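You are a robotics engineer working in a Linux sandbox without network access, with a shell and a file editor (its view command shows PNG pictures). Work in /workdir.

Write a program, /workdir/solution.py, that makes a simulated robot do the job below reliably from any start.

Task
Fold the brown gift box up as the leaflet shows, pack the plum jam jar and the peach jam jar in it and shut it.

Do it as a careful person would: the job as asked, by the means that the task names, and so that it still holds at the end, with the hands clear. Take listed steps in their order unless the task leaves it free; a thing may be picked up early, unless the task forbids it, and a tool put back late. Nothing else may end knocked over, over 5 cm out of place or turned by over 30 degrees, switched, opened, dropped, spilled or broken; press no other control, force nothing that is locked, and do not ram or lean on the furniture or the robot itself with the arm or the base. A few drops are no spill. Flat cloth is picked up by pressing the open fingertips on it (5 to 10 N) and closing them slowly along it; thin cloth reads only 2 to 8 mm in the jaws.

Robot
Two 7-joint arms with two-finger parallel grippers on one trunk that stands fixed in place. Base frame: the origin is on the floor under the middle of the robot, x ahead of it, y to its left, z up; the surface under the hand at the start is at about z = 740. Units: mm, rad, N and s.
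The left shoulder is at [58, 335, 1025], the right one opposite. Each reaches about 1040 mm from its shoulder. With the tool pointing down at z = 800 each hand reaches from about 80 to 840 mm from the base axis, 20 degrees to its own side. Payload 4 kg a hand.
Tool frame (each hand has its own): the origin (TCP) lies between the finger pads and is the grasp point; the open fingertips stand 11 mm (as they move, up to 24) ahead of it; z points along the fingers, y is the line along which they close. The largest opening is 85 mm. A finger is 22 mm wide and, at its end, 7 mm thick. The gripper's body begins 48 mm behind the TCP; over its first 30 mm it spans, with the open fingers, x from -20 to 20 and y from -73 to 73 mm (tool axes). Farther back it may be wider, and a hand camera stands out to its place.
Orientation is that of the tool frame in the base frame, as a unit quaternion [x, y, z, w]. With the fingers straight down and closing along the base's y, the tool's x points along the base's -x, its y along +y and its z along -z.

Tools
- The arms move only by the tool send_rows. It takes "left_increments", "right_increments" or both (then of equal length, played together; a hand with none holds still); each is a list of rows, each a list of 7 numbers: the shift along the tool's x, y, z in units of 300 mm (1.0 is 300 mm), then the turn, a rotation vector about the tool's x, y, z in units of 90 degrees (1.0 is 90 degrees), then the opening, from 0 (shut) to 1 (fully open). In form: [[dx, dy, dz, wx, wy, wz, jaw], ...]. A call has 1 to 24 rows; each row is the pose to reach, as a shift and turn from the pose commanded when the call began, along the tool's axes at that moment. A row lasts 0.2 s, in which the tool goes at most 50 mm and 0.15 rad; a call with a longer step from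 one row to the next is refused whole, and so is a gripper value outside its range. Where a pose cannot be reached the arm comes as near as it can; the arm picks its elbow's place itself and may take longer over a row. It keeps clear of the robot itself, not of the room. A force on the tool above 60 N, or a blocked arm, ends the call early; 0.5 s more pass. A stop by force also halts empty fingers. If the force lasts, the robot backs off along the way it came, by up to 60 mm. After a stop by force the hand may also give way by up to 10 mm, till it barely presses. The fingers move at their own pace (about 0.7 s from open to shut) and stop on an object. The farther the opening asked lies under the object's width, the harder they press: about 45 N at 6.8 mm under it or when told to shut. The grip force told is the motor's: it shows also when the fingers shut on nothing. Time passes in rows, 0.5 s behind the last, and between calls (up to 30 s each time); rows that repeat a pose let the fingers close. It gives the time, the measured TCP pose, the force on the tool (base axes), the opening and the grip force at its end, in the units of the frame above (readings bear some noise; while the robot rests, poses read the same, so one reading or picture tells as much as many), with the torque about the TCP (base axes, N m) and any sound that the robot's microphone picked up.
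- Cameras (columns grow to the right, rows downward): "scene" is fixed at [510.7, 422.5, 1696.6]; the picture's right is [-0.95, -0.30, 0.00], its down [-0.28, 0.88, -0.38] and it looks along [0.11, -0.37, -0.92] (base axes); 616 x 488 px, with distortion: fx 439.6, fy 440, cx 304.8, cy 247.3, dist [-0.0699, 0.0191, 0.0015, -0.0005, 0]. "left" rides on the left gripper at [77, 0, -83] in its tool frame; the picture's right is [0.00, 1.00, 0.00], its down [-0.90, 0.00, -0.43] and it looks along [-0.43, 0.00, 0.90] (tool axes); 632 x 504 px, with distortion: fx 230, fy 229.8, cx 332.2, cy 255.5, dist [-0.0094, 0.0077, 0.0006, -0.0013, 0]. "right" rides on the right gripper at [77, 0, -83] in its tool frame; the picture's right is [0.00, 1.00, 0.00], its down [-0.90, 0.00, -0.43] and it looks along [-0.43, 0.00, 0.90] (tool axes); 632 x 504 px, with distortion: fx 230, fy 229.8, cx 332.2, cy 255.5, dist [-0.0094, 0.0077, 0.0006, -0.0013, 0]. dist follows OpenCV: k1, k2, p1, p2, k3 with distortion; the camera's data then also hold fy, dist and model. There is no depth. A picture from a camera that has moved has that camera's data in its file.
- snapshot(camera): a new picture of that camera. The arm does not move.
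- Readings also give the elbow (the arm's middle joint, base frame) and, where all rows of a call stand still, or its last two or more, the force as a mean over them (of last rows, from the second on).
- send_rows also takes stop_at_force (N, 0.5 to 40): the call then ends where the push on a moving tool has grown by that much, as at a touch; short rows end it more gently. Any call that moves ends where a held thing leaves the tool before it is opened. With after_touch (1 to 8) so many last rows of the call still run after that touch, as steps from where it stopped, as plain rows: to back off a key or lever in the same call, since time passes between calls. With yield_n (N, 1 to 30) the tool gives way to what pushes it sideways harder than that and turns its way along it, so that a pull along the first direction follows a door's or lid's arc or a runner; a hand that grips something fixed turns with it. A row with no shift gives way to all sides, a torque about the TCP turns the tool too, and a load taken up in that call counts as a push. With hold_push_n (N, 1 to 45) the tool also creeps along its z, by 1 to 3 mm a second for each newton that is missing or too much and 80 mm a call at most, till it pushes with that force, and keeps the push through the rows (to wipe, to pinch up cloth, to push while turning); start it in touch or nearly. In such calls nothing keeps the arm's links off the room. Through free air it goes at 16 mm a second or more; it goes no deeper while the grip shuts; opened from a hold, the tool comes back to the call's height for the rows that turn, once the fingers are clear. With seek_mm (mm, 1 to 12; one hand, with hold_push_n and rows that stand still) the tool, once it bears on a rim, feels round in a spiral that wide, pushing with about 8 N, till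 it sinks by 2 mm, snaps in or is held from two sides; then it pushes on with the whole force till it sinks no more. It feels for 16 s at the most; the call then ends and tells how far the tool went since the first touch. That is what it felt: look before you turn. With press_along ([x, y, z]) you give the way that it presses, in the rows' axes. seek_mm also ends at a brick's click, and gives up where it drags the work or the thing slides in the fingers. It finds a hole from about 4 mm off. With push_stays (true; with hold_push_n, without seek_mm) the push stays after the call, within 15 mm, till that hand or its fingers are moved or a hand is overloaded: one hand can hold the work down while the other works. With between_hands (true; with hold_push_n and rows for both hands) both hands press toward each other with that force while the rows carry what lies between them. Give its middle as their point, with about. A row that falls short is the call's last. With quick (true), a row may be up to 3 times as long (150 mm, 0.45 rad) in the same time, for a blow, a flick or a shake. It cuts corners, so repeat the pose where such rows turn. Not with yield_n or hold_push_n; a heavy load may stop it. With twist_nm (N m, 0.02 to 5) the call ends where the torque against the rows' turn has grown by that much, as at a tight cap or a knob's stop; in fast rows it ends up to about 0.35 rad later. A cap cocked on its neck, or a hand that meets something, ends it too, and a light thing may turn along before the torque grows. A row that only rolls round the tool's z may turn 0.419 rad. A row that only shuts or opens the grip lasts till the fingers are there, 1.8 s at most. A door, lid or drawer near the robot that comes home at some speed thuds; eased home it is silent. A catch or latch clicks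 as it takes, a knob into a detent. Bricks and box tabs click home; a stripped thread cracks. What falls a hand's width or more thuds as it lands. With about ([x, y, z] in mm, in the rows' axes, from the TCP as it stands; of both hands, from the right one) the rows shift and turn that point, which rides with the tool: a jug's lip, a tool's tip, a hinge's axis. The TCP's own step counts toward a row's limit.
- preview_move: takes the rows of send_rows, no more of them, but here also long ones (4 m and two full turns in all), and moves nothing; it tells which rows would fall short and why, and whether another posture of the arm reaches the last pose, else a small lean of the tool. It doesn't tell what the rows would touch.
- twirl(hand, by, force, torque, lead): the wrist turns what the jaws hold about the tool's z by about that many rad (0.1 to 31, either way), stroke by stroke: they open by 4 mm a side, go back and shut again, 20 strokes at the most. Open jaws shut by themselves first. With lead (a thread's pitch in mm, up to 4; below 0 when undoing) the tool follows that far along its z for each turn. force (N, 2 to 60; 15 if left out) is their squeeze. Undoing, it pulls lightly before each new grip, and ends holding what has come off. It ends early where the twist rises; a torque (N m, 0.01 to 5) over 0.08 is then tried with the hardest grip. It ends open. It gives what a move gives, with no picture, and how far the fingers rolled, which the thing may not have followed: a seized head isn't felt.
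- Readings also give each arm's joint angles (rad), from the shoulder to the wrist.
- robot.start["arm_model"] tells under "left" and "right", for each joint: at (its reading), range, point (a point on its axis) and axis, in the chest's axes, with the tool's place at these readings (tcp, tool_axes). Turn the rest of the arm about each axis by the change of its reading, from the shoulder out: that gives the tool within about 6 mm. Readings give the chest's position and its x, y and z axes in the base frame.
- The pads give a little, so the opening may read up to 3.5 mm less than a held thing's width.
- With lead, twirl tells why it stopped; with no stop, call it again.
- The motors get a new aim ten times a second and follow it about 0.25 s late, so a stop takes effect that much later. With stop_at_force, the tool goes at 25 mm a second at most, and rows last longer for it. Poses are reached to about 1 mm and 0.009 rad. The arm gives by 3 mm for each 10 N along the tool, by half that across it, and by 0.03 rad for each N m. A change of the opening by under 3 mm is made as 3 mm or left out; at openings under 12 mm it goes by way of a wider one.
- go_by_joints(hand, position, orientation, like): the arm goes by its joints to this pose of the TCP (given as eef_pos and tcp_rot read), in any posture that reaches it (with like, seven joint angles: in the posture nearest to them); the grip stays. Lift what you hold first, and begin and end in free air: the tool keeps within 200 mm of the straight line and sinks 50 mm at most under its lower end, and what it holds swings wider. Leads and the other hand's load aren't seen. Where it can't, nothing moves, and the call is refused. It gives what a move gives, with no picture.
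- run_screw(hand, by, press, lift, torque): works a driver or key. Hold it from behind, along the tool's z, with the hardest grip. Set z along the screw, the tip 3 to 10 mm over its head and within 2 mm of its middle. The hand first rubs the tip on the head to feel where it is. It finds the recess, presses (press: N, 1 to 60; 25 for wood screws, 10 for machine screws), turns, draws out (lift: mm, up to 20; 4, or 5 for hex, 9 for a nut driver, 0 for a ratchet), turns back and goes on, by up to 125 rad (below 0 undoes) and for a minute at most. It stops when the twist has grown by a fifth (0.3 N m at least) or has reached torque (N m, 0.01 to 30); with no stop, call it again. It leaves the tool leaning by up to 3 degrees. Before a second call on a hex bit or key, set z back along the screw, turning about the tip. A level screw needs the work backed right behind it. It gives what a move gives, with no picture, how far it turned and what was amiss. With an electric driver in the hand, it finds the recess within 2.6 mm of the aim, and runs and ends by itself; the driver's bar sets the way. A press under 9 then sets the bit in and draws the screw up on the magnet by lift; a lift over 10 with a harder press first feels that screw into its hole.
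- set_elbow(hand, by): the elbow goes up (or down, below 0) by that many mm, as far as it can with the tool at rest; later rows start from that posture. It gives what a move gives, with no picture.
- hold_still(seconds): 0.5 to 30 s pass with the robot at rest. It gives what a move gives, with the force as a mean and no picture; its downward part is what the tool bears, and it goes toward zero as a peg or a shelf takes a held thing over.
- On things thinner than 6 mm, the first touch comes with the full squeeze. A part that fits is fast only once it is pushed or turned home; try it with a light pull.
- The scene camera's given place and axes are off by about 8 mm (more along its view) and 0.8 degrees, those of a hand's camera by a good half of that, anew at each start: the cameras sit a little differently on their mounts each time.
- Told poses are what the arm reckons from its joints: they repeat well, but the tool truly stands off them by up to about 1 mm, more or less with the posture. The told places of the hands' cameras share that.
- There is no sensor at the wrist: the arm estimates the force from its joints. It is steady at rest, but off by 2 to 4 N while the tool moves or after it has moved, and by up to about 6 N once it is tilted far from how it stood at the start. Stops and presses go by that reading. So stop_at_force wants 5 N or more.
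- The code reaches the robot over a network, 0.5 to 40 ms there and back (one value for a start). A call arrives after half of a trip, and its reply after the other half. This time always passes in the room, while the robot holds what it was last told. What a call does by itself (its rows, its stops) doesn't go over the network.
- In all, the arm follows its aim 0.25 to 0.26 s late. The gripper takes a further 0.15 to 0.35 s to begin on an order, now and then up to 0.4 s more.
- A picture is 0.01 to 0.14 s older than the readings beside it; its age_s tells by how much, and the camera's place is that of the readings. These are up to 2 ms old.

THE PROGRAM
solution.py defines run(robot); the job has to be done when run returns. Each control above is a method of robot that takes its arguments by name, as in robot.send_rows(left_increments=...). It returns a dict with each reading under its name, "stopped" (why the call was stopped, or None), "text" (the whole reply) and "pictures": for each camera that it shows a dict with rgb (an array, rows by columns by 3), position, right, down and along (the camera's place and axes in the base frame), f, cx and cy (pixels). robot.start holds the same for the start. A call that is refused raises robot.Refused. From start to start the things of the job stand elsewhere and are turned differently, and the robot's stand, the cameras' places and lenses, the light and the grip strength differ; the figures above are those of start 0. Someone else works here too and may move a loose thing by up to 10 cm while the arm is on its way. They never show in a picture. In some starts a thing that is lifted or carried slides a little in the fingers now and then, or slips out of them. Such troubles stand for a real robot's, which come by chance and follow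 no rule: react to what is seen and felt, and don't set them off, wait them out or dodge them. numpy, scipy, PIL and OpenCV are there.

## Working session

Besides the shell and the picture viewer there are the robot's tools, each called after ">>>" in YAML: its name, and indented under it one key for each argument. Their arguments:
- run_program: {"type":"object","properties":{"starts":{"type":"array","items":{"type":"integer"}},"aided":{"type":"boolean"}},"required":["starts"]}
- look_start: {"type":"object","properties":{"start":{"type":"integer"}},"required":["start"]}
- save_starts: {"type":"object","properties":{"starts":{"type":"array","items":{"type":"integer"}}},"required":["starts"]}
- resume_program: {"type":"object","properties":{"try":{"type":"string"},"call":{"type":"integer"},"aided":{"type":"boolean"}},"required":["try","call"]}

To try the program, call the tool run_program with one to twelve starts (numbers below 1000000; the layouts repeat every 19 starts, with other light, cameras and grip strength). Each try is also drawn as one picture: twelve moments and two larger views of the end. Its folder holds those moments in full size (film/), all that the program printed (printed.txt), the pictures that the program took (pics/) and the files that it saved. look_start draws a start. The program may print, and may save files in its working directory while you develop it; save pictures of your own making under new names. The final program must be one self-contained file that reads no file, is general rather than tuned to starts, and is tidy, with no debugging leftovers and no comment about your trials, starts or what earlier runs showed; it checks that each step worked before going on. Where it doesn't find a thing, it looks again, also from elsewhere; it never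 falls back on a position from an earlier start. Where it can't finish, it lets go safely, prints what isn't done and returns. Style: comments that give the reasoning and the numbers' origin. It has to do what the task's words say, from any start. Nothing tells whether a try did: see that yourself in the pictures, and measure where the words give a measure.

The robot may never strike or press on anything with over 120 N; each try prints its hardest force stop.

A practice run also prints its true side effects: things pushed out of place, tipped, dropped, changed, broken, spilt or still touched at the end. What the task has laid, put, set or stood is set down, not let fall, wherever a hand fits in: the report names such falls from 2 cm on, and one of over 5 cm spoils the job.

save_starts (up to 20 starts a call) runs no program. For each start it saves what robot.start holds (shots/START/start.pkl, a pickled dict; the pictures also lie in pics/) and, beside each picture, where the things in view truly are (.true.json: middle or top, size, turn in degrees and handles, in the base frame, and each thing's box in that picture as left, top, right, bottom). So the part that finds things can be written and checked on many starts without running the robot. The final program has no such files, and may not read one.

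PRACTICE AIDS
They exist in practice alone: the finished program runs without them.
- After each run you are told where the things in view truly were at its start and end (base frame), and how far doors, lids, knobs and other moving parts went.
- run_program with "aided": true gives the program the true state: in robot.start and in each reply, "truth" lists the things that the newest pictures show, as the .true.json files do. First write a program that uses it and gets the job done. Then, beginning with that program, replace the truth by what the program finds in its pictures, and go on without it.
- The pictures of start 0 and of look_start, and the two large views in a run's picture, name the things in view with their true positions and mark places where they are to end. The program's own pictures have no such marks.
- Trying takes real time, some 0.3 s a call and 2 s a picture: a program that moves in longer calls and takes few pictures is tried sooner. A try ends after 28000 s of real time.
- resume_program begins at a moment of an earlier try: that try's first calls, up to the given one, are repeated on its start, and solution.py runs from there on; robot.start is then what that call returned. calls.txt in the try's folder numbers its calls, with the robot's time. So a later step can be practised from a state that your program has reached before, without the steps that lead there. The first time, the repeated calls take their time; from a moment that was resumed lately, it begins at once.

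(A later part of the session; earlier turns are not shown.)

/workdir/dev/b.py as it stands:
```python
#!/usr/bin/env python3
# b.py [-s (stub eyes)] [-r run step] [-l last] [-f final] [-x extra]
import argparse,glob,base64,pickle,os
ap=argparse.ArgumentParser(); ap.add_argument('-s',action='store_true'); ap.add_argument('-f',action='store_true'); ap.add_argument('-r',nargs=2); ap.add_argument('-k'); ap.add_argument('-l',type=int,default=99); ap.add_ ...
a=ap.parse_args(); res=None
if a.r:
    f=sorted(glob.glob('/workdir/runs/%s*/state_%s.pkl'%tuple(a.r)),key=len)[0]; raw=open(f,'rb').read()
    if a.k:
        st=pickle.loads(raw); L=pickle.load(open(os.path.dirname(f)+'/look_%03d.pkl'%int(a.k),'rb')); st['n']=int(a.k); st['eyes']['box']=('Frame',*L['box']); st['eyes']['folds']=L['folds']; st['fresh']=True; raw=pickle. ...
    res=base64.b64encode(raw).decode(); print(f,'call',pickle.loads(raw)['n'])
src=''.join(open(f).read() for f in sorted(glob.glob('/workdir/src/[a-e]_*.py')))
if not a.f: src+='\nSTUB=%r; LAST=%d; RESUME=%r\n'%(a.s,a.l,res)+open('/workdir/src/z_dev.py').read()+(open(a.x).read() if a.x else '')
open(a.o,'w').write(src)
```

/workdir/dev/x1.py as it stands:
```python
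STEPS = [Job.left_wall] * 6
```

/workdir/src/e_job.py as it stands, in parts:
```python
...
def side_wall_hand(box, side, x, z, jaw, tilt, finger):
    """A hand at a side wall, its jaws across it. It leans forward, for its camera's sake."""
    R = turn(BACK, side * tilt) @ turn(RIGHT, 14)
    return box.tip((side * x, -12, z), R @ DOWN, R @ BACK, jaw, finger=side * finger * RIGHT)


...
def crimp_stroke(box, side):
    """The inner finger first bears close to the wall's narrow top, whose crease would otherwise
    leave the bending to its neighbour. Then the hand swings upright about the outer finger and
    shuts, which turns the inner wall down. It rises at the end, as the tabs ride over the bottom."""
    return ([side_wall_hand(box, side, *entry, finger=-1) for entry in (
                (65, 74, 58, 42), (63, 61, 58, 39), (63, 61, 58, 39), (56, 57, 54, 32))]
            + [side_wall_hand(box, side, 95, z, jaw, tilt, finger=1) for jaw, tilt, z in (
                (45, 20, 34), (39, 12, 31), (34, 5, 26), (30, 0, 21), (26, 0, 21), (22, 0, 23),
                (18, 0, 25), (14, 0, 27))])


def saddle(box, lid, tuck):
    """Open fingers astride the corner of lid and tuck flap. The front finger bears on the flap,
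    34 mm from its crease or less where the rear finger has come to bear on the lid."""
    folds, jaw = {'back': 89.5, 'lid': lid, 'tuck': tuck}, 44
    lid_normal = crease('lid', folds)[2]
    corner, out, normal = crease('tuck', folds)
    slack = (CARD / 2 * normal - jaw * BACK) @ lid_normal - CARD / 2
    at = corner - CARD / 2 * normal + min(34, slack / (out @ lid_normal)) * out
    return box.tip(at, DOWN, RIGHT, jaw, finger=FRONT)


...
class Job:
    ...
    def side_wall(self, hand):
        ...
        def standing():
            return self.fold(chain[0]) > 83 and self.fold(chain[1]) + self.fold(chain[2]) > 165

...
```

```bash
cd /workdir && python3 - <<'E'
s=open('src/e_job.py').read()
a=s.index("    return ([side_wall_hand(box, side, *entry, finger=-1) for entry in (\n                (65, 74"); b=s.index("def saddle")
s=s[:a]+'''    return [side_wall_hand(box, side, 95, z, jaw, tilt, finger=1) for jaw, tilt, z in (
        (56, 48, 36), (49, 47, 25), (49, 47, 25), (48, 34, 29), (45, 20, 34), (39, 12, 31),
        (34, 5, 26), (30, 0, 21), (26, 0, 21), (22, 0, 23), (18, 0, 25), (14, 0, 27))]


'''+s[b:]
open('src/e_job.py','w').write(s)
E
python3 dev/b.py -s -r 043_start10 c114 -l 6 -x dev/x1.py
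```

```text
/workdir/runs/043_start10/state_c114.pkl call 114
```

>>> resume_program:
  try: "043_start10"
  call: 114
  aided: true

```text
start 10: the program ran to its end; ended at 346 s after 37 calls; force stops 0; side effects: gift box is still touched; gift box right front ear is still touched; gift box right back ear is still touched; gift box right side is still touched; picture: runs/047_start10/film.png
truly, at the start (base frame, mm): brown gift box middle [415.0, 189.0, 741.0], turned -98.0 degrees; plum jam jar middle [357.0, -161.0, 763.0], turned -84.0 degrees; brown gift box inside top [419.0, 188.0, 743.0], turned -98.0 degrees; peach jam jar middle [476.0, -112.0, 763.0], turned -92.0 degrees; brown gift box left back ear middle [515.0, 289.0, 741.0], turned to 0.0 degrees (shut 90.0, open 0.0); brown gift box back wall middle [500.0, 176.0, 741.0], turned to -0.0 degrees (shut 90.0, open 0.0); brown gift box left outer wall middle [433.0, 312.0, 741.0], turned to -0.0 degrees (shut 90.0, open 0.0); brown gift box left wall top middle [438.0, 347.0, 741.0], turned to 0.0 degrees (shut 90.0, open 0.0); brown gift box left lid wing middle [598.0, 268.0, 741.0], turned to 0.0 degrees (shut 90.0, open 0.0); brown gift box lid middle [583.0, 164.0, 741.0], turned to -0.0 degrees (shut 90.0, open 0.0); brown gift box left inner wall middle [443.0, 381.0, 741.0], turned to 0.0 degrees (shut 90.0, open 0.0); brown gift box left front ear middle [348.0, 313.0, 741.0], turned to -0.0 degrees (shut 90.0, open 0.0); brown gift box front wall middle [331.0, 201.0, 741.0], turned to 0.0 degrees (shut 90.0, open 0.0); brown gift box right lid wing middle [567.0, 60.0, 741.0], turned to 0.0 degrees (shut 90.0, open 0.0); brown gift box right back ear middle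 [481.0, 64.0, 741.0], turned to 0.0 degrees (shut 90.0, open 0.0); brown gift box right inner wall middle [387.0, -3.0, 741.0], turned to 0.0 degrees (shut 90.0, open 0.0)
truly, at the end (base frame, mm): brown gift box middle [497.0, 228.0, 741.0], turned -90.0 degrees; plum jam jar middle [357.0, -161.0, 763.0], turned -84.0 degrees; brown gift box inside top [501.0, 228.0, 743.0], turned -90.0 degrees; peach jam jar middle [476.0, -112.0, 763.0], turned -92.0 degrees; brown gift box right front ear middle [465.0, 138.0, 772.0], turned to 89.8 degrees (shut 90.0, open 0.0); brown gift box right back ear middle [531.0, 138.0, 775.0], turned to 89.9 degrees (shut 90.0, open 0.0); brown gift box right outer wall middle [496.0, 103.0, 744.0], turned to 5.1 degrees (shut 90.0, open 0.0); brown gift box right wall top middle [496.0, 68.0, 747.0], turned to 1.0 degrees (shut 90.0, open 0.0); brown gift box front wall middle [442.0, 228.0, 773.0], turned to 88.0 degrees (shut 90.0, open 0.0); brown gift box right inner wall middle [496.0, 34.0, 751.0], turned to 0.2 degrees (shut 90.0, open 0.0); brown gift box back wall middle [555.0, 228.0, 773.0], turned to 82.0 degrees (shut 90.0, open 0.0); brown gift box right lid wing middle [567.0, 123.0, 856.0], turned to 0.0 degrees (shut 90.0, open 0.0); brown gift box left lid wing middle [567.0, 333.0, 856.0], turned to 0.0 degrees (shut 90.0, open 0.0); brown gift box lid middle [567.0, 228.0, 856.0], turned to 0.0 degrees (shut 90.0, open 0.0); brown gift box left wall top middle [497.0, 318.0, 806.0], turned to 71.5 degrees (shut 90.0, open 0.0); brown gift box left outer wall middle [497.0, 321.0, 773.0], turned to 89.8 degrees (shut 90.0, open 0.0)
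truly, parts that move: brown gift box left back ear turns from 90 (shut) to 0 (open) degrees: 0 at the start, 0 to 89.7 on the way, 89.5 at the end; brown gift box back wall turns from 90 (shut) to 0 (open) degrees: -0 at the start, -0 to 82 on the way, 82 at the end; brown gift box left outer wall turns from 90 (shut) to 0 (open) degrees: -0 at the start, -0 to 90.2 on the way, 89.8 at the end; brown gift box left wall top turns from 90 (shut) to 0 (open) degrees: 0 at the start, 0 to 76.3 on the way, 71.5 at the end; brown gift box left lid wing turns from 90 (shut) to 0 (open) degrees: 0 at the start, 0 to 0 on the way, 0 at the end; brown gift box lid turns from 90 (shut) to 0 (open) degrees: -0 at the start, -0 to -0 on the way, 0 at the end; brown gift box left inner wall turns from 90 (shut) to 0 (open) degrees: 0 at the start, 0 to 111.4 on the way, 104 at the end; brown gift box left front ear turns from 90 (shut) to 0 (open) degrees: -0 at the start, -0 to 89.7 on the way, 89.5 at the end
STEP 5 left_wall [114] t=259.1
  look[127] t=290 l (496.8 228.0 -90.1) FRO=88 BAC=82 lFE=88 lBE=88 lO=90 lT=70 lI=88 rFE=90 rBE=90 rO=5 | unseen ['lI'] | sw [79, 16]
  look[138] t=316 l (497.0 228.0 -90.0) FRO=88 BAC=82 lFE=88 lBE=88 lO=90 lT=71 lI=88 rFE=90 rBE=90 rO=5 | unseen ['lI'] | sw [52, 16]
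  look[151] t=346 l (496.9 228.0 -90.2) FRO=88 BAC=82 lFE=88 lBE=88 lO=90 lT=72 lI=88 rFE=90 rBE=90 rO=5 | unseen ['lI'] | sw [75, 16]
FAILED Stuck('could not roll the left side wall') [151]
```

```bash
cd /workdir && sed -i "s/self.fold(chain\[1\]) + self.fold(chain\[2\]) > 165/self.fold(chain[1]) + self.fold(chain[2]) > 140/" src/e_job.py && python3 dev/b.py -s && python3 dev/mock.py 499 26 -97 485 -88 1 2>&1 | tail -25
```

```text
      jump deviates 11
STEP 1 square_up [8] t=19.5
STEP 2 front_wall [15] t=35.9
     front_wall>st>stroke>bend 9 {'other': (1.9, 8)}
     front_wall>st>stroke>bend 8 {'other': (7.7, 0)}
STEP 3 back_wall [23] t=61.8
     back_wall>st>swing_wall>withdraw 22 {'r:link/FRO': (5.2, 0)}
STEP 4 right_ears [39] t=107.3
     right_ears>fold_ears>st>sweep 12 {'r wrist': (2.0, 5), 'r j7': (1.7, 10)}
     right_ears>fold_ears>st>sweep 6 {'r j7': (1.5, 3)}
     right_ears>fold_ears>withdraw 12 {'r j7': (1.6, 4)}
     right_ears>withdraw 16 {'l:link/FRO': (6.3, 0), 'l:f+/FRO': (3.0, 4)}
STEP 5 left_wall [61] t=158.3
     left_wall>side_wall>st>roll>get_under>fold_ears>st>sweep 13 {'l wrist': (-0.2, 12)}
     left_wall>side_wall>st>roll>get_under>fold_ears>st>sweep 7 {'l wrist': (0.2, 1)}
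     left_wall>side_wall>st>roll>get_under 7 {'r wrist': (0.5, 6)}
     left_wall>side_wall>st>roll>get_under 7 {'r wrist': (1.6, 1)}
     left_wall>side_wall>st>roll 24 {'l wrist': (1.5, 23)}
     left_wall>side_wall>st>roll 12 {'l wrist': (1.5, 0)}
     left_wall>side_wall>st>roll 7 {'l wrist': (1.4, 6)}
     left_wall>side_wall>st>roll 3 {'l wrist': (1.3, 2)}
     left_wall>side_wall>st>roll 2 {'l wrist': (1.2, 1)}
     left_wall>side_wall>st>roll 2 {'l wrist': (1.1, 1)}
     left_wall>side_wall>withdraw 24 {'l wrist': (1.8, 4), 'l:link/FRO': (1.6, 4), 'l:f+/lT': (3.0, 7)}
FAILED Stuck('could not press the left tabs home') [102]
```

>>> run_program:
  starts: [1,10]
  aided: true

```text
start 1: the program ran to its end; ended at 520 s after 224 calls; force stops 0; side effects: none; picture: runs/048_start1/film.png
truly, at the start (base frame, mm): brown gift box middle [499.0, 26.0, 741.0], turned -97.0 degrees; plum jam jar middle [463.0, -220.0, 763.0], turned -100.0 degrees; brown gift box inside top [503.0, 26.0, 743.0], turned -97.0 degrees; peach jam jar middle [598.0, -261.0, 763.0], turned -111.0 degrees; brown gift box left outer wall middle [514.0, 151.0, 741.0], turned to -0.0 degrees (shut 90.0, open 0.0); brown gift box left wall top middle [519.0, 185.0, 741.0], turned to 0.0 degrees (shut 90.0, open 0.0); brown gift box left inner wall middle [523.0, 219.0, 741.0], turned to 0.0 degrees (shut 90.0, open 0.0); brown gift box left back ear middle [596.0, 129.0, 741.0], turned to 0.0 degrees (shut 90.0, open 0.0); brown gift box left front ear middle [430.0, 150.0, 741.0], turned to -0.0 degrees (shut 90.0, open 0.0); brown gift box back wall middle [584.0, 16.0, 741.0], turned to -0.0 degrees (shut 90.0, open 0.0); brown gift box front wall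 middle [414.0, 37.0, 741.0], turned to 0.0 degrees (shut 90.0, open 0.0); brown gift box left lid wing middle [680.0, 110.0, 741.0], turned to 0.0 degrees (shut 90.0, open 0.0); brown gift box right inner wall middle [475.0, -166.0, 741.0], turned to 0.0 degrees (shut 90.0, open 0.0); brown gift box right wall top middle [479.0, -132.0, 741.0], turned to 0.0 degrees (shut 90.0, open 0.0); brown gift box lid middle [667.0, 6.0, 741.0], turned to -0.0 degrees (shut 90.0, open 0.0); brown gift box right outer wall middle [484.0, -98.0, 741.0], turned to -0.0 degrees (shut 90.0, open 0.0)
truly, at the end (base frame, mm): brown gift box right wall top middle [492.0, 135.0, 805.0], turned to 82.9 degrees (shut 90.0, open 0.0); brown gift box left wall top middle [492.0, 315.0, 805.0], turned to 82.5 degrees (shut 90.0, open 0.0); brown gift box right outer wall middle [492.0, 132.0, 773.0], turned to 89.6 degrees (shut 90.0, open 0.0); brown gift box left outer wall middle [492.0, 319.0, 773.0], turned to 89.6 degrees (shut 90.0, open 0.0); brown gift box right lid wing middle [493.0, 143.0, 779.0], turned to 89.1 degrees (shut 90.0, open 0.0); brown gift box right inner wall middle [492.0, 139.0, 774.0], turned to 96.4 degrees (shut 90.0, open 0.0); brown gift box left lid wing middle [493.0, 308.0, 779.0], turned to 89.1 degrees (shut 90.0, open 0.0); brown gift box left inner wall middle [492.0, 312.0, 774.0], turned to 96.8 degrees (shut 90.0, open 0.0); brown gift box lid middle [492.0, 225.0, 802.0], turned to 91.3 degrees (shut 90.0, open 0.0); brown gift box tuck flap middle [441.0, 225.0, 772.0], turned to 88.3 degrees (shut 90.0, open 0.0); brown gift box front wall middle [438.0, 225.0, 773.0], turned to 89.2 degrees (shut 90.0, open 0.0); brown gift box back wall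 middle [546.0, 225.0, 773.0], turned to 91.2 degrees (shut 90.0, open 0.0)
truly, parts that move: brown gift box left outer wall turns from 90 (shut) to 0 (open) degrees: -0 at the start, -0 to 90.4 on the way, 89.6 at the end; brown gift box left wall top turns from 90 (shut) to 0 (open) degrees: 0 at the start, 0 to 99.4 on the way, 82.5 at the end; brown gift box left inner wall turns from 90 (shut) to 0 (open) degrees: 0 at the start, 0 to 109.5 on the way, 96.8 at the end; brown gift box left back ear turns from 90 (shut) to 0 (open) degrees: 0 at the start, -37.3 to 150.1 on the way, 89.5 at the end; brown gift box left front ear turns from 90 (shut) to 0 (open) degrees: -0 at the start, -4.2 to 150.6 on the way, 89.5 at the end; brown gift box back wall turns from 90 (shut) to 0 (open) degrees: -0 at the start, -0 to 150.1 on the way, 91.2 at the end; brown gift box front wall turns from 90 (shut) to 0 (open) degrees: 0 at the start, 0 to 136.8 on the way, 89.2 at the end; brown gift box left lid wing turns from 90 (shut) to 0 (open) degrees: 0 at the start, 0 to 150 on the way, 89.1 at the end
9] stopped in row 24 (right hand): the held thing left the tool; the commanded pose is now the measured one
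   NOTE[143] heard: click, click
  look[146] t=347 r (493.3 225.3 -90.1) FRO=89 BAC=89 lFE=90 lBE=90 lO=90 lT=83 lI=98 rFE=90 rBE=90 rO=90 rT=83 rI=88 | unseen ['rI'] | sw [36, 44]
  look[150] t=355 lr (493.2 225.8 -90.0) FRO=89 BAC=89 lFE=90 lBE=90 lO=90 lT=82 lI=97 rFE=90 rBE=90 rO=90 rT=83 rI=96 | unseen [] | sw [53, 44]
STEP 7 pack [150] t=354.6
  look[155] t=364 r (493.2 225.8 -90.2) FRO=89 BAC=89 lFE=90 lBE=90 lO=90 lT=82 lI=97 rFE=90 rBE=90 rO=89 rT=83 rI=96 | unseen [] | sw [53, -3]
  look[163] t=381 lr (493.2 225.8 -90.0) FRO=89 BAC=89 lFE=90 lBE=90 lO=90 lT=82 lI=97 rFE=90 rBE=90 rO=90 rT=83 rI=96 | unseen [] | sw [53, 12]
  look[165] t=385 r (493.1 225.8 -90.2) FRO=89 BAC=89 lFE=90 lBE=90 lO=90 lT=82 lI=97 rFE=90 rBE=90 rO=89 rT=83 rI=96 | unseen [] | sw [53, 4]
  look[173] t=402 lr (493.2 225.8 -90.0) FRO=89 BAC=89 lFE=90 lBE=90 lO=90 lT=82 lI=97 rFE=90 rBE=90 rO=90 rT=83 rI=96 | unseen [] | sw [53, 21]
STEP 8 lid_flaps [173] t=401.8
  look[178] t=408 l (493.0 225.8 -89.9) FRO=90 BAC=89 lFE=90 lBE=90 lO=90 lT=82 lI=97 rFE=90 rBE=90 rO=90 rT=83 rI=96 | unseen [] | sw [53, 28]
  look[187] t=435 l (493.2 225.8 -89.9) FRO=89 BAC=89 TUC=82 lFE=90 lBE=90 lO=90 lT=82 lI=97 rFE=90 rBE=90 rO=90 rT=83 rI=96 | unseen [] | sw [96, 28]
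  look[194] t=454 l (493.9 225.6 -90.1) FRO=89 BAC=89 TUC=82 lFE=90 lBE=90 lW=87 lO=90 lT=82 lI=97 rFE=90 rBE=90 rO=90 rT=83 rI=96 | unseen [] | sw [97, 28]
  look[197] t=459 lr (493.7 225.5 -90.0) FRO=89 BAC=89 TUC=82 lFE=90 lBE=90 lW=87 lO=90 lT=82 lI=97 rFE=90 rBE=90 rO=90 rT=83 rI=96 | unseen [] | sw [97, 21]
  look[202] t=467 r (494.0 225.2 -89.9) FRO=89 BAC=89 TUC=80 lFE=90 lBE=90 lW=87 lO=90 lT=82 lI=97 rFE=90 rBE=90 rO=90 rT=83 rI=96 | unseen [] | sw [82, 21]
  look[209] t=488 r (494.3 225.4 -89.5) FRO=89 BAC=90 TUC=80 lFE=90 lBE=90 lW=87 lO=90 lT=82 lI=97 rFE=90 rBE=90 rW=87 rO=90 rT=83 rI=96 | unseen [] | sw [82, -8]
  look[213] t=495 lr (494.0 225.3 -90.0) FRO=90 BAC=90 TUC=80 lFE=90 lBE=90 lW=87 lO=90 lT=82 lI=97 rFE=90 rBE=90 rW=87 rO=90 rT=83 rI=96 | unseen [] | sw [96, -8]
STEP 9 shut [213] t=495.3
   NOTE[217] stopped in row 3 (left hand): the held thing left the tool; the commanded pose is now the measured one
  look[224] t=520 lr (492.2 225.1 -90.1) FRO=90 BAC=91 LID=91 TUC=88 lFE=90 lBE=90 lW=89 lO=90 lT=82 lI=97 rFE=90 rBE=90 rW=89 rO=90 rT=83 rI=96 | unseen ['TUC'] | sw [96, -8]
DONE 520.4 clicks 4

start 10: the program ran to its end; ended at 487 s after 213 calls; force stops 0; side effects: none; picture: runs/048_start10/film.png
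truly, at the start (base frame, mm): brown gift box middle [415.0, 189.0, 741.0], turned -98.0 degrees; plum jam jar middle [357.0, -161.0, 763.0], turned -84.0 degrees; brown gift box inside top [419.0, 188.0, 743.0], turned -98.0 degrees; peach jam jar middle [476.0, -112.0, 763.0], turned -92.0 degrees; brown gift box left back ear middle [515.0, 289.0, 741.0], turned to 0.0 degrees (shut 90.0, open 0.0); brown gift box back wall middle [500.0, 176.0, 741.0], turned to -0.0 degrees (shut 90.0, open 0.0); brown gift box left outer wall middle [433.0, 312.0, 741.0], turned to -0.0 degrees (shut 90.0, open 0.0); brown gift box left wall top middle [438.0, 347.0, 741.0], turned to 0.0 degrees (shut 90.0, open 0.0); brown gift box left lid wing middle [598.0, 268.0, 741.0], turned to 0.0 degrees (shut 90.0, open 0.0); brown gift box lid middle [583.0, 164.0, 741.0], turned to -0.0 degrees (shut 90.0, open 0.0); brown gift box left inner wall middle [443.0, 381.0, 741.0], turned to 0.0 degrees (shut 90.0, open 0.0); brown gift box left front ear middle [348.0, 313.0, 741.0], turned to -0.0 degrees (shut 90.0, open 0.0); brown gift box front wall middle [331.0, 201.0, 741.0], turned to 0.0 degrees (shut 90.0, open 0.0); brown gift box right lid wing middle [567.0, 60.0, 741.0], turned to 0.0 degrees (shut 90.0, open 0.0); brown gift box right back ear middle [481.0, 64.0, 741.0], turned to 0.0 degrees (shut 90.0, open 0.0); brown gift box right inner wall middle [387.0, -3.0, 741.0], turned to 0.0 degrees (shut 90.0, open 0.0)
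truly, at the end (base frame, mm): brown gift box left wall top middle [496.0, 317.0, 805.0], turned to 81.6 degrees (shut 90.0, open 0.0); brown gift box right wall top middle [496.0, 137.0, 805.0], turned to 80.8 degrees (shut 90.0, open 0.0); brown gift box left outer wall middle [496.0, 320.0, 773.0], turned to 89.6 degrees (shut 90.0, open 0.0); brown gift box right outer wall middle [496.0, 133.0, 773.0], turned to 89.6 degrees (shut 90.0, open 0.0); brown gift box left lid wing middle [497.0, 309.0, 779.0], turned to 89.1 degrees (shut 90.0, open 0.0); brown gift box right lid wing middle [497.0, 144.0, 779.0], turned to 89.1 degrees (shut 90.0, open 0.0); brown gift box left inner wall middle [496.0, 313.0, 775.0], turned to 97.7 degrees (shut 90.0, open 0.0); brown gift box right inner wall middle [496.0, 140.0, 775.0], turned to 98.4 degrees (shut 90.0, open 0.0); brown gift box lid middle [496.0, 227.0, 802.0], turned to 91.3 degrees (shut 90.0, open 0.0); brown gift box tuck flap middle [445.0, 227.0, 772.0], turned to 88.3 degrees (shut 90.0, open 0.0); brown gift box front wall middle [442.0, 227.0, 773.0], turned to 89.2 degrees (shut 90.0, open 0.0); brown gift box back wall middle [549.0, 227.0, 773.0], turned to 91.2 degrees (shut 90.0, open 0.0); gift box leaflet middle [828.0, 115.0, 873.0], turned -86.0 degrees
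truly, parts that move: brown gift box left back ear turns from 90 (shut) to 0 (open) degrees: 0 at the start, -36.9 to 151.3 on the way, 89.5 at the end; brown gift box back wall turns from 90 (shut) to 0 (open) degrees: -0 at the start, -0 to 149.6 on the way, 91.2 at the end; brown gift box left outer wall turns from 90 (shut) to 0 (open) degrees: -0 at the start, -0 to 90.4 on the way, 89.6 at the end; brown gift box left wall top turns from 90 (shut) to 0 (open) degrees: 0 at the start, 0 to 99.3 on the way, 81.6 at the end; brown gift box left lid wing turns from 90 (shut) to 0 (open) degrees: 0 at the start, 0 to 148.6 on the way, 89.1 at the end; brown gift box lid turns from 90 (shut) to 0 (open) degrees: -0 at the start, -1.1 to 91.3 on the way, 91.3 at the end; brown gift box left inner wall turns from 90 (shut) to 0 (open) degrees: 0 at the start, 0 to 109.9 on the way, 97.7 at the end; brown gift box left front ear turns from 90 (shut) to 0 (open) degrees: -0 at the start, -4 to 148.5 on the way, 89.5 at the end
2) FRO=88 BAC=88 lFE=90 lBE=90 lO=90 lT=82 lI=99 rFE=90 rBE=90 rO=4 | unseen ['rFE', 'rBE'] | sw [48, 39]
   NOTE[132] stopped in row 19 (right hand): the held thing left the tool; the commanded pose is now the measured one
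   NOTE[135] heard: click, click
  look[137] t=318 r (495.2 227.8 -90.0) FRO=89 BAC=89 lFE=90 lBE=90 lO=90 lT=82 lI=99 rFE=90 rBE=90 rO=90 rT=81 rI=88 | unseen ['rI'] | sw [47, 44]
  look[141] t=326 lr (496.5 227.3 -90.1) FRO=89 BAC=89 lFE=90 lBE=90 lO=90 lT=82 lI=98 rFE=90 rBE=90 rO=90 rT=81 rI=98 | unseen [] | sw [62, 44]
STEP 7 pack [141] t=325.8
  look[146] t=336 r (496.7 227.2 -90.1) FRO=89 BAC=89 lFE=90 lBE=90 lO=90 lT=82 lI=98 rFE=90 rBE=90 rO=90 rT=81 rI=98 | unseen [] | sw [62, -6]
  look[154] t=352 lr (496.6 227.2 -90.1) FRO=89 BAC=90 lFE=90 lBE=90 lO=90 lT=82 lI=98 rFE=90 rBE=90 rO=90 rT=81 rI=98 | unseen [] | sw [62, 4]
  look[156] t=356 r (496.6 227.2 -90.0) FRO=89 BAC=89 lFE=90 lBE=90 lO=90 lT=82 lI=98 rFE=90 rBE=90 rO=90 rT=81 rI=98 | unseen [] | sw [62, -4]
  look[164] t=372 lr (496.7 227.2 -90.1) FRO=89 BAC=89 lFE=90 lBE=90 lO=90 lT=82 lI=98 rFE=90 rBE=90 rO=90 rT=81 rI=98 | unseen [] | sw [62, 7]
STEP 8 lid_flaps [164] t=371.6
  look[169] t=377 l (497.7 226.6 -90.1) FRO=89 BAC=89 lFE=90 lBE=90 lO=90 lT=82 lI=98 rFE=90 rBE=90 rO=90 rT=81 rI=98 | unseen [] | sw [62, 12]
  look[177] t=402 l (496.9 226.4 -89.5) FRO=89 BAC=90 TUC=84 lFE=90 lBE=90 lO=90 lT=82 lI=98 rFE=90 rBE=90 rO=90 rT=81 rI=98 | unseen [] | sw [95, 12]
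  look[184] t=422 l (497.9 226.6 -90.1) FRO=89 BAC=90 TUC=84 lFE=90 lBE=90 lW=87 lO=90 lT=82 lI=98 rFE=90 rBE=90 rO=90 rT=81 rI=98 | unseen [] | sw [96, 12]
  look[187] t=427 lr (497.9 226.6 -90.2) FRO=89 BAC=90 TUC=84 lFE=90 lBE=90 lW=87 lO=90 lT=82 lI=98 rFE=90 rBE=90 rO=90 rT=81 rI=98 | unseen [] | sw [96, 7]
  look[192] t=435 r (498.0 226.5 -90.1) FRO=90 BAC=90 TUC=82 lFE=90 lBE=90 lW=87 lO=90 lT=82 lI=98 rFE=90 rBE=90 rO=90 rT=81 rI=98 | unseen [] | sw [83, 7]
  look[199] t=454 r (497.9 226.7 -90.1) FRO=90 BAC=90 TUC=83 lFE=90 lBE=90 lW=87 lO=90 lT=82 lI=98 rFE=90 rBE=90 rW=88 rO=90 rT=81 rI=98 | unseen [] | sw [83, -10]
  look[203] t=462 lr (497.9 226.8 -90.1) FRO=89 BAC=90 TUC=83 lFE=90 lBE=90 lW=87 lO=90 lT=82 lI=98 rFE=90 rBE=90 rW=88 rO=90 rT=81 rI=98 | unseen [] | sw [96, -10]
STEP 9 shut [203] t=461.9
  look[213] t=487 lr (496.0 226.8 -90.2) FRO=89 BAC=91 LID=92 TUC=88 lFE=90 lBE=90 lW=89 lO=90 lT=82 lI=98 rFE=90 rBE=90 rW=89 rO=90 rT=81 rI=98 | unseen ['TUC'] | sw [96, -10]
DONE 487.1 clicks 4
```

```bash
cd /workdir && ls && ls src dev runs | head -120 && wc -l src/* && cat src/a_geom.py src/b_box.py
```

```text
dev
pics
runs
shots
solution.py
src
start0
view
dev:
b.py
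box.py
chk.py
e1.py
e10.py
e11.py
e12.py
e13.py
e14.py
e15.py
e16.py
e17.py
e18.py
e19.py
e2.py
e20.py
e3.py
e4.py
e5.py
e6.py
e7.py
e8.py
e9.py
geo.py
last.sh
lib0.py
lib1.py
m.py
mk.py
mock.py
s1.py
s2.py
s3.py
s4.py
sw.py
t1.py
t2.py
t3.py
t4.py
t_comp.py
t_ik.py
t_rect.py
tr.py
vis.py
x1.py

runs:
002_start4
003_start3
004_start3
005_start3
006_start3
007_start3
008_start3
009_start3
010_start3
011_start3
012_start3
014_start3
015_start3
016_start3
017_start3
018_start3
019_start3
020_start3
021_start3
022_start3
023_start3
024_start3
025_start3
026_start3
027_start3
028_start3
029_start3
030_start3
031_start3
032_start3
033_start3
034_start3
035_start3
036_start3
037_start1
037_start10
038_start1
038_start10
039_start1
039_start10
040_start1
040_start10
041_start10
042_start10
043_start10
044_start10
045_start10
046_start10
047_start10
048_start1
048_start10

src:
a_geom.py
b_box.py
d_rig.py
e_job.py
z_dev.py
  121 src/a_geom.py
   56 src/b_box.py
  213 src/d_rig.py
  516 src/e_job.py
  124 src/z_dev.py
 1030 total
"""Fold the gift box as its leaflet shows, pack the two jam jars and shut the lid.

One hand holds the card while the other folds. After every fold a free hand looks at the box, a
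model of the hinged panels is fitted to the picture, and a fold that fell short is made again.

Lengths are in mm, angles in degrees, forces in N. The box's own frame has its origin under the
middle of the bottom panel, X to the right, Y from the front wall to the lid, z up from the table.
"""
import cv2
import numpy as np
from scipy.optimize import least_squares
from scipy.spatial.transform import Rotation

HANDS = ('left', 'right')
SIDE = {'left': -1, 'right': 1}
OTHER = {'left': 'right', 'right': 'left'}
TABLE = 740.0
UP, DOWN = np.array([0., 0., 1.]), np.array([0., 0., -1.])
FRONT, BACK = np.array([0., -1., 0.]), np.array([0., 1., 0.])
RIGHT = np.array([1., 0., 0.])


class Missed(Exception):
    """A stroke did not go as planned; another attempt may."""


class Stuck(Exception):
    """The job cannot go on."""


# ---------------------------------------------------------------------------------- geometry

def vec(*v):
    return np.array(v if len(v) > 1 else v[0], float)


def unit(v):
    return vec(v) / np.linalg.norm(v)


def sind(a):
    return np.sin(np.radians(a))


def cosd(a):
    return np.cos(np.radians(a))


def rotation(rotvec):
    return cv2.Rodrigues(vec(rotvec))[0]


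def turn(axis, angle):
    return rotation(unit(axis) * np.radians(angle))


def steps(a, b, size):
    """Values from a (left out) to b, at most `size` apart."""
    return np.linspace(a, b, int(abs(b - a) / size) + 2)[1:]


def axes(z, x):
    """Tool axes with the fingers along z and the camera on the side of x."""
    z = unit(z)
    x = unit(vec(x) - z * (vec(x) @ z))
    return np.column_stack([x, np.cross(z, x), z])


def lean(ax, ay):
    """Direction of fingers that point down from a wrist leaning by ax toward X and ay toward Y."""
    a = np.hypot(ax, ay)
    return DOWN if a < 1e-9 else -vec(sind(a) * ax / a, sind(a) * ay / a, cosd(a))


def tip_ahead(jaw):
    """How far the fingertips stand ahead of the TCP. They swing on 57 mm links: 11 open, 24 shut."""
    return np.sqrt(57 ** 2 - (jaw / 2 - 5.5) ** 2) - 32.7


class Pose:
    """Place of the TCP, tool axes and jaw opening."""

    def __init__(self, p, R, jaw):
        self.p, self.R, self.jaw = vec(p), np.array(R), float(jaw)

    def moved(self, shift):
        return Pose(self.p + shift, self.R, self.jaw)

    def back(self, distance):
        return self.moved(-distance * self.R[:, 2])

    def opened(self, jaw):
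        return Pose(self.p, self.R, jaw)

    def about(self, point, axis, angle):
        T = turn(axis, angle)
        return Pose(point + T @ (self.p - point), T @ self.R, self.jaw)


class Frame:
    """A frame on the table. At yaw -90 its Y points away from the robot."""

    def __init__(self, x, y, yaw=-90.0):
        self.origin, self.yaw, self.R = vec(x, y, TABLE), yaw, turn(UP, yaw)

    def world(self, points):
        return self.origin + vec(points) @ self.R.T

    def local(self, points):
        return (vec(points) - self.origin) @ self.R

    def tip(self, at, z, x, jaw=0, finger=None):
        """Pose with the point between the fingertips at `at`, or the pad's end of the finger
        that lies on the side `finger`. All arguments are in this frame."""
        R = axes(z, x)
        offset = vec(0, 0, tip_ahead(jaw))
        if finger is not None:
            offset[1] = np.sign(R[:, 1] @ finger) * jaw / 2
        return Pose(self.world(vec(at) - R @ offset), self.R @ R, jaw)


# ------------------------------------------------------------------------- the box's panels

CARD = 3.0                          # thickness; the creases lie in the middle of it
JAR_RADIUS, JAR_HEIGHT = 24.0, 46.0


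def symmetric(half):
    return half + [(-x, y) for x, y in half[::-1]]


def cut_out():
    """name: (parent, a point of the crease, the way the flat panel leads from it, outline).
    Measured on the flat blank. Panels that come in pairs are named (kind, side)."""
    corner = [(57 + 20 * cosd(a), 257 + 20 * sind(a)) for a in (0, 30, 60, 90)]
    ear = [(90, 56.5), (134, 56.5), (138, 60), (138, 98.5), (115, 112), (90, 113.5)]
    wing = [(82.3, 119), (96.5, 123), (112.5, 134), (124.5, 148), (135.3, 165), (135.3, 197),
            (82.3, 215)]
    panels = {
        'base': (None, (0, 0), (0, 1), symmetric([(93, -54), (93, 54)])),
        'front': ('base', (0, -54), (0, -1), symmetric([(90, -54), (90, -115.5)])),
        'back': ('base', (0, 54), (0, 1), symmetric([(90, 54), (90, 117)])),
        'lid': ('back', (0, 117), (0, 1), symmetric([(82.3, 117), (82.3, 221.5)])),
        'tuck': ('lid', (0, 221.5), (0, 1), symmetric([(77, 221.5)] + corner))}
    for s in (-1, 1):
        for kind, parent, (x, y), outline in (
                ('front ear', 'front', (90, -54), [(x, -y) for x, y in ear]),
                ('back ear', 'back', (90, 54), ear),
                ('wing', 'lid', (82.3, 117), wing),
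                ('outer', 'base', (93, 0), [(93, -55), (156.3, -55), (156.3, 55), (93, 55)]),
                ('top', ('outer', s), (156.3, 0), [(156.3, -51), (163, -51), (163, 51), (156.3, 51)]),
                ('inner', ('top', s), (163, 0), [(163, -51), (222, -48), (222, 48), (163, 51)])):
            panels[kind, s] = (parent, (s * x, y), (s, 0), [(s * x, y) for x, y in outline])
    return panels


PANELS = cut_out()


def placement(name, folds):
    """Rotation and shift that take a panel from the flat blank to its place under these folds."""
    parent, at, way, _ = PANELS[name]
    if parent is None:
        return np.eye(3), np.zeros(3)
    R, shift = placement(parent, folds)
    hinge = vec(*at, CARD / 2)
    T = turn((way[1], -way[0], 0), folds.get(name, 0))
    return R @ T, shift + R @ (hinge - T @ hinge)


def crease(name, folds):
    """A point of the panel's crease, the way the panel leads from it, and its inside's normal."""
    R, shift = placement(name, folds)
    _, at, way, _ = PANELS[name]
    return R @ vec(*at, CARD / 2) + shift, R @ vec(*way, 0), R[:, 2]
```

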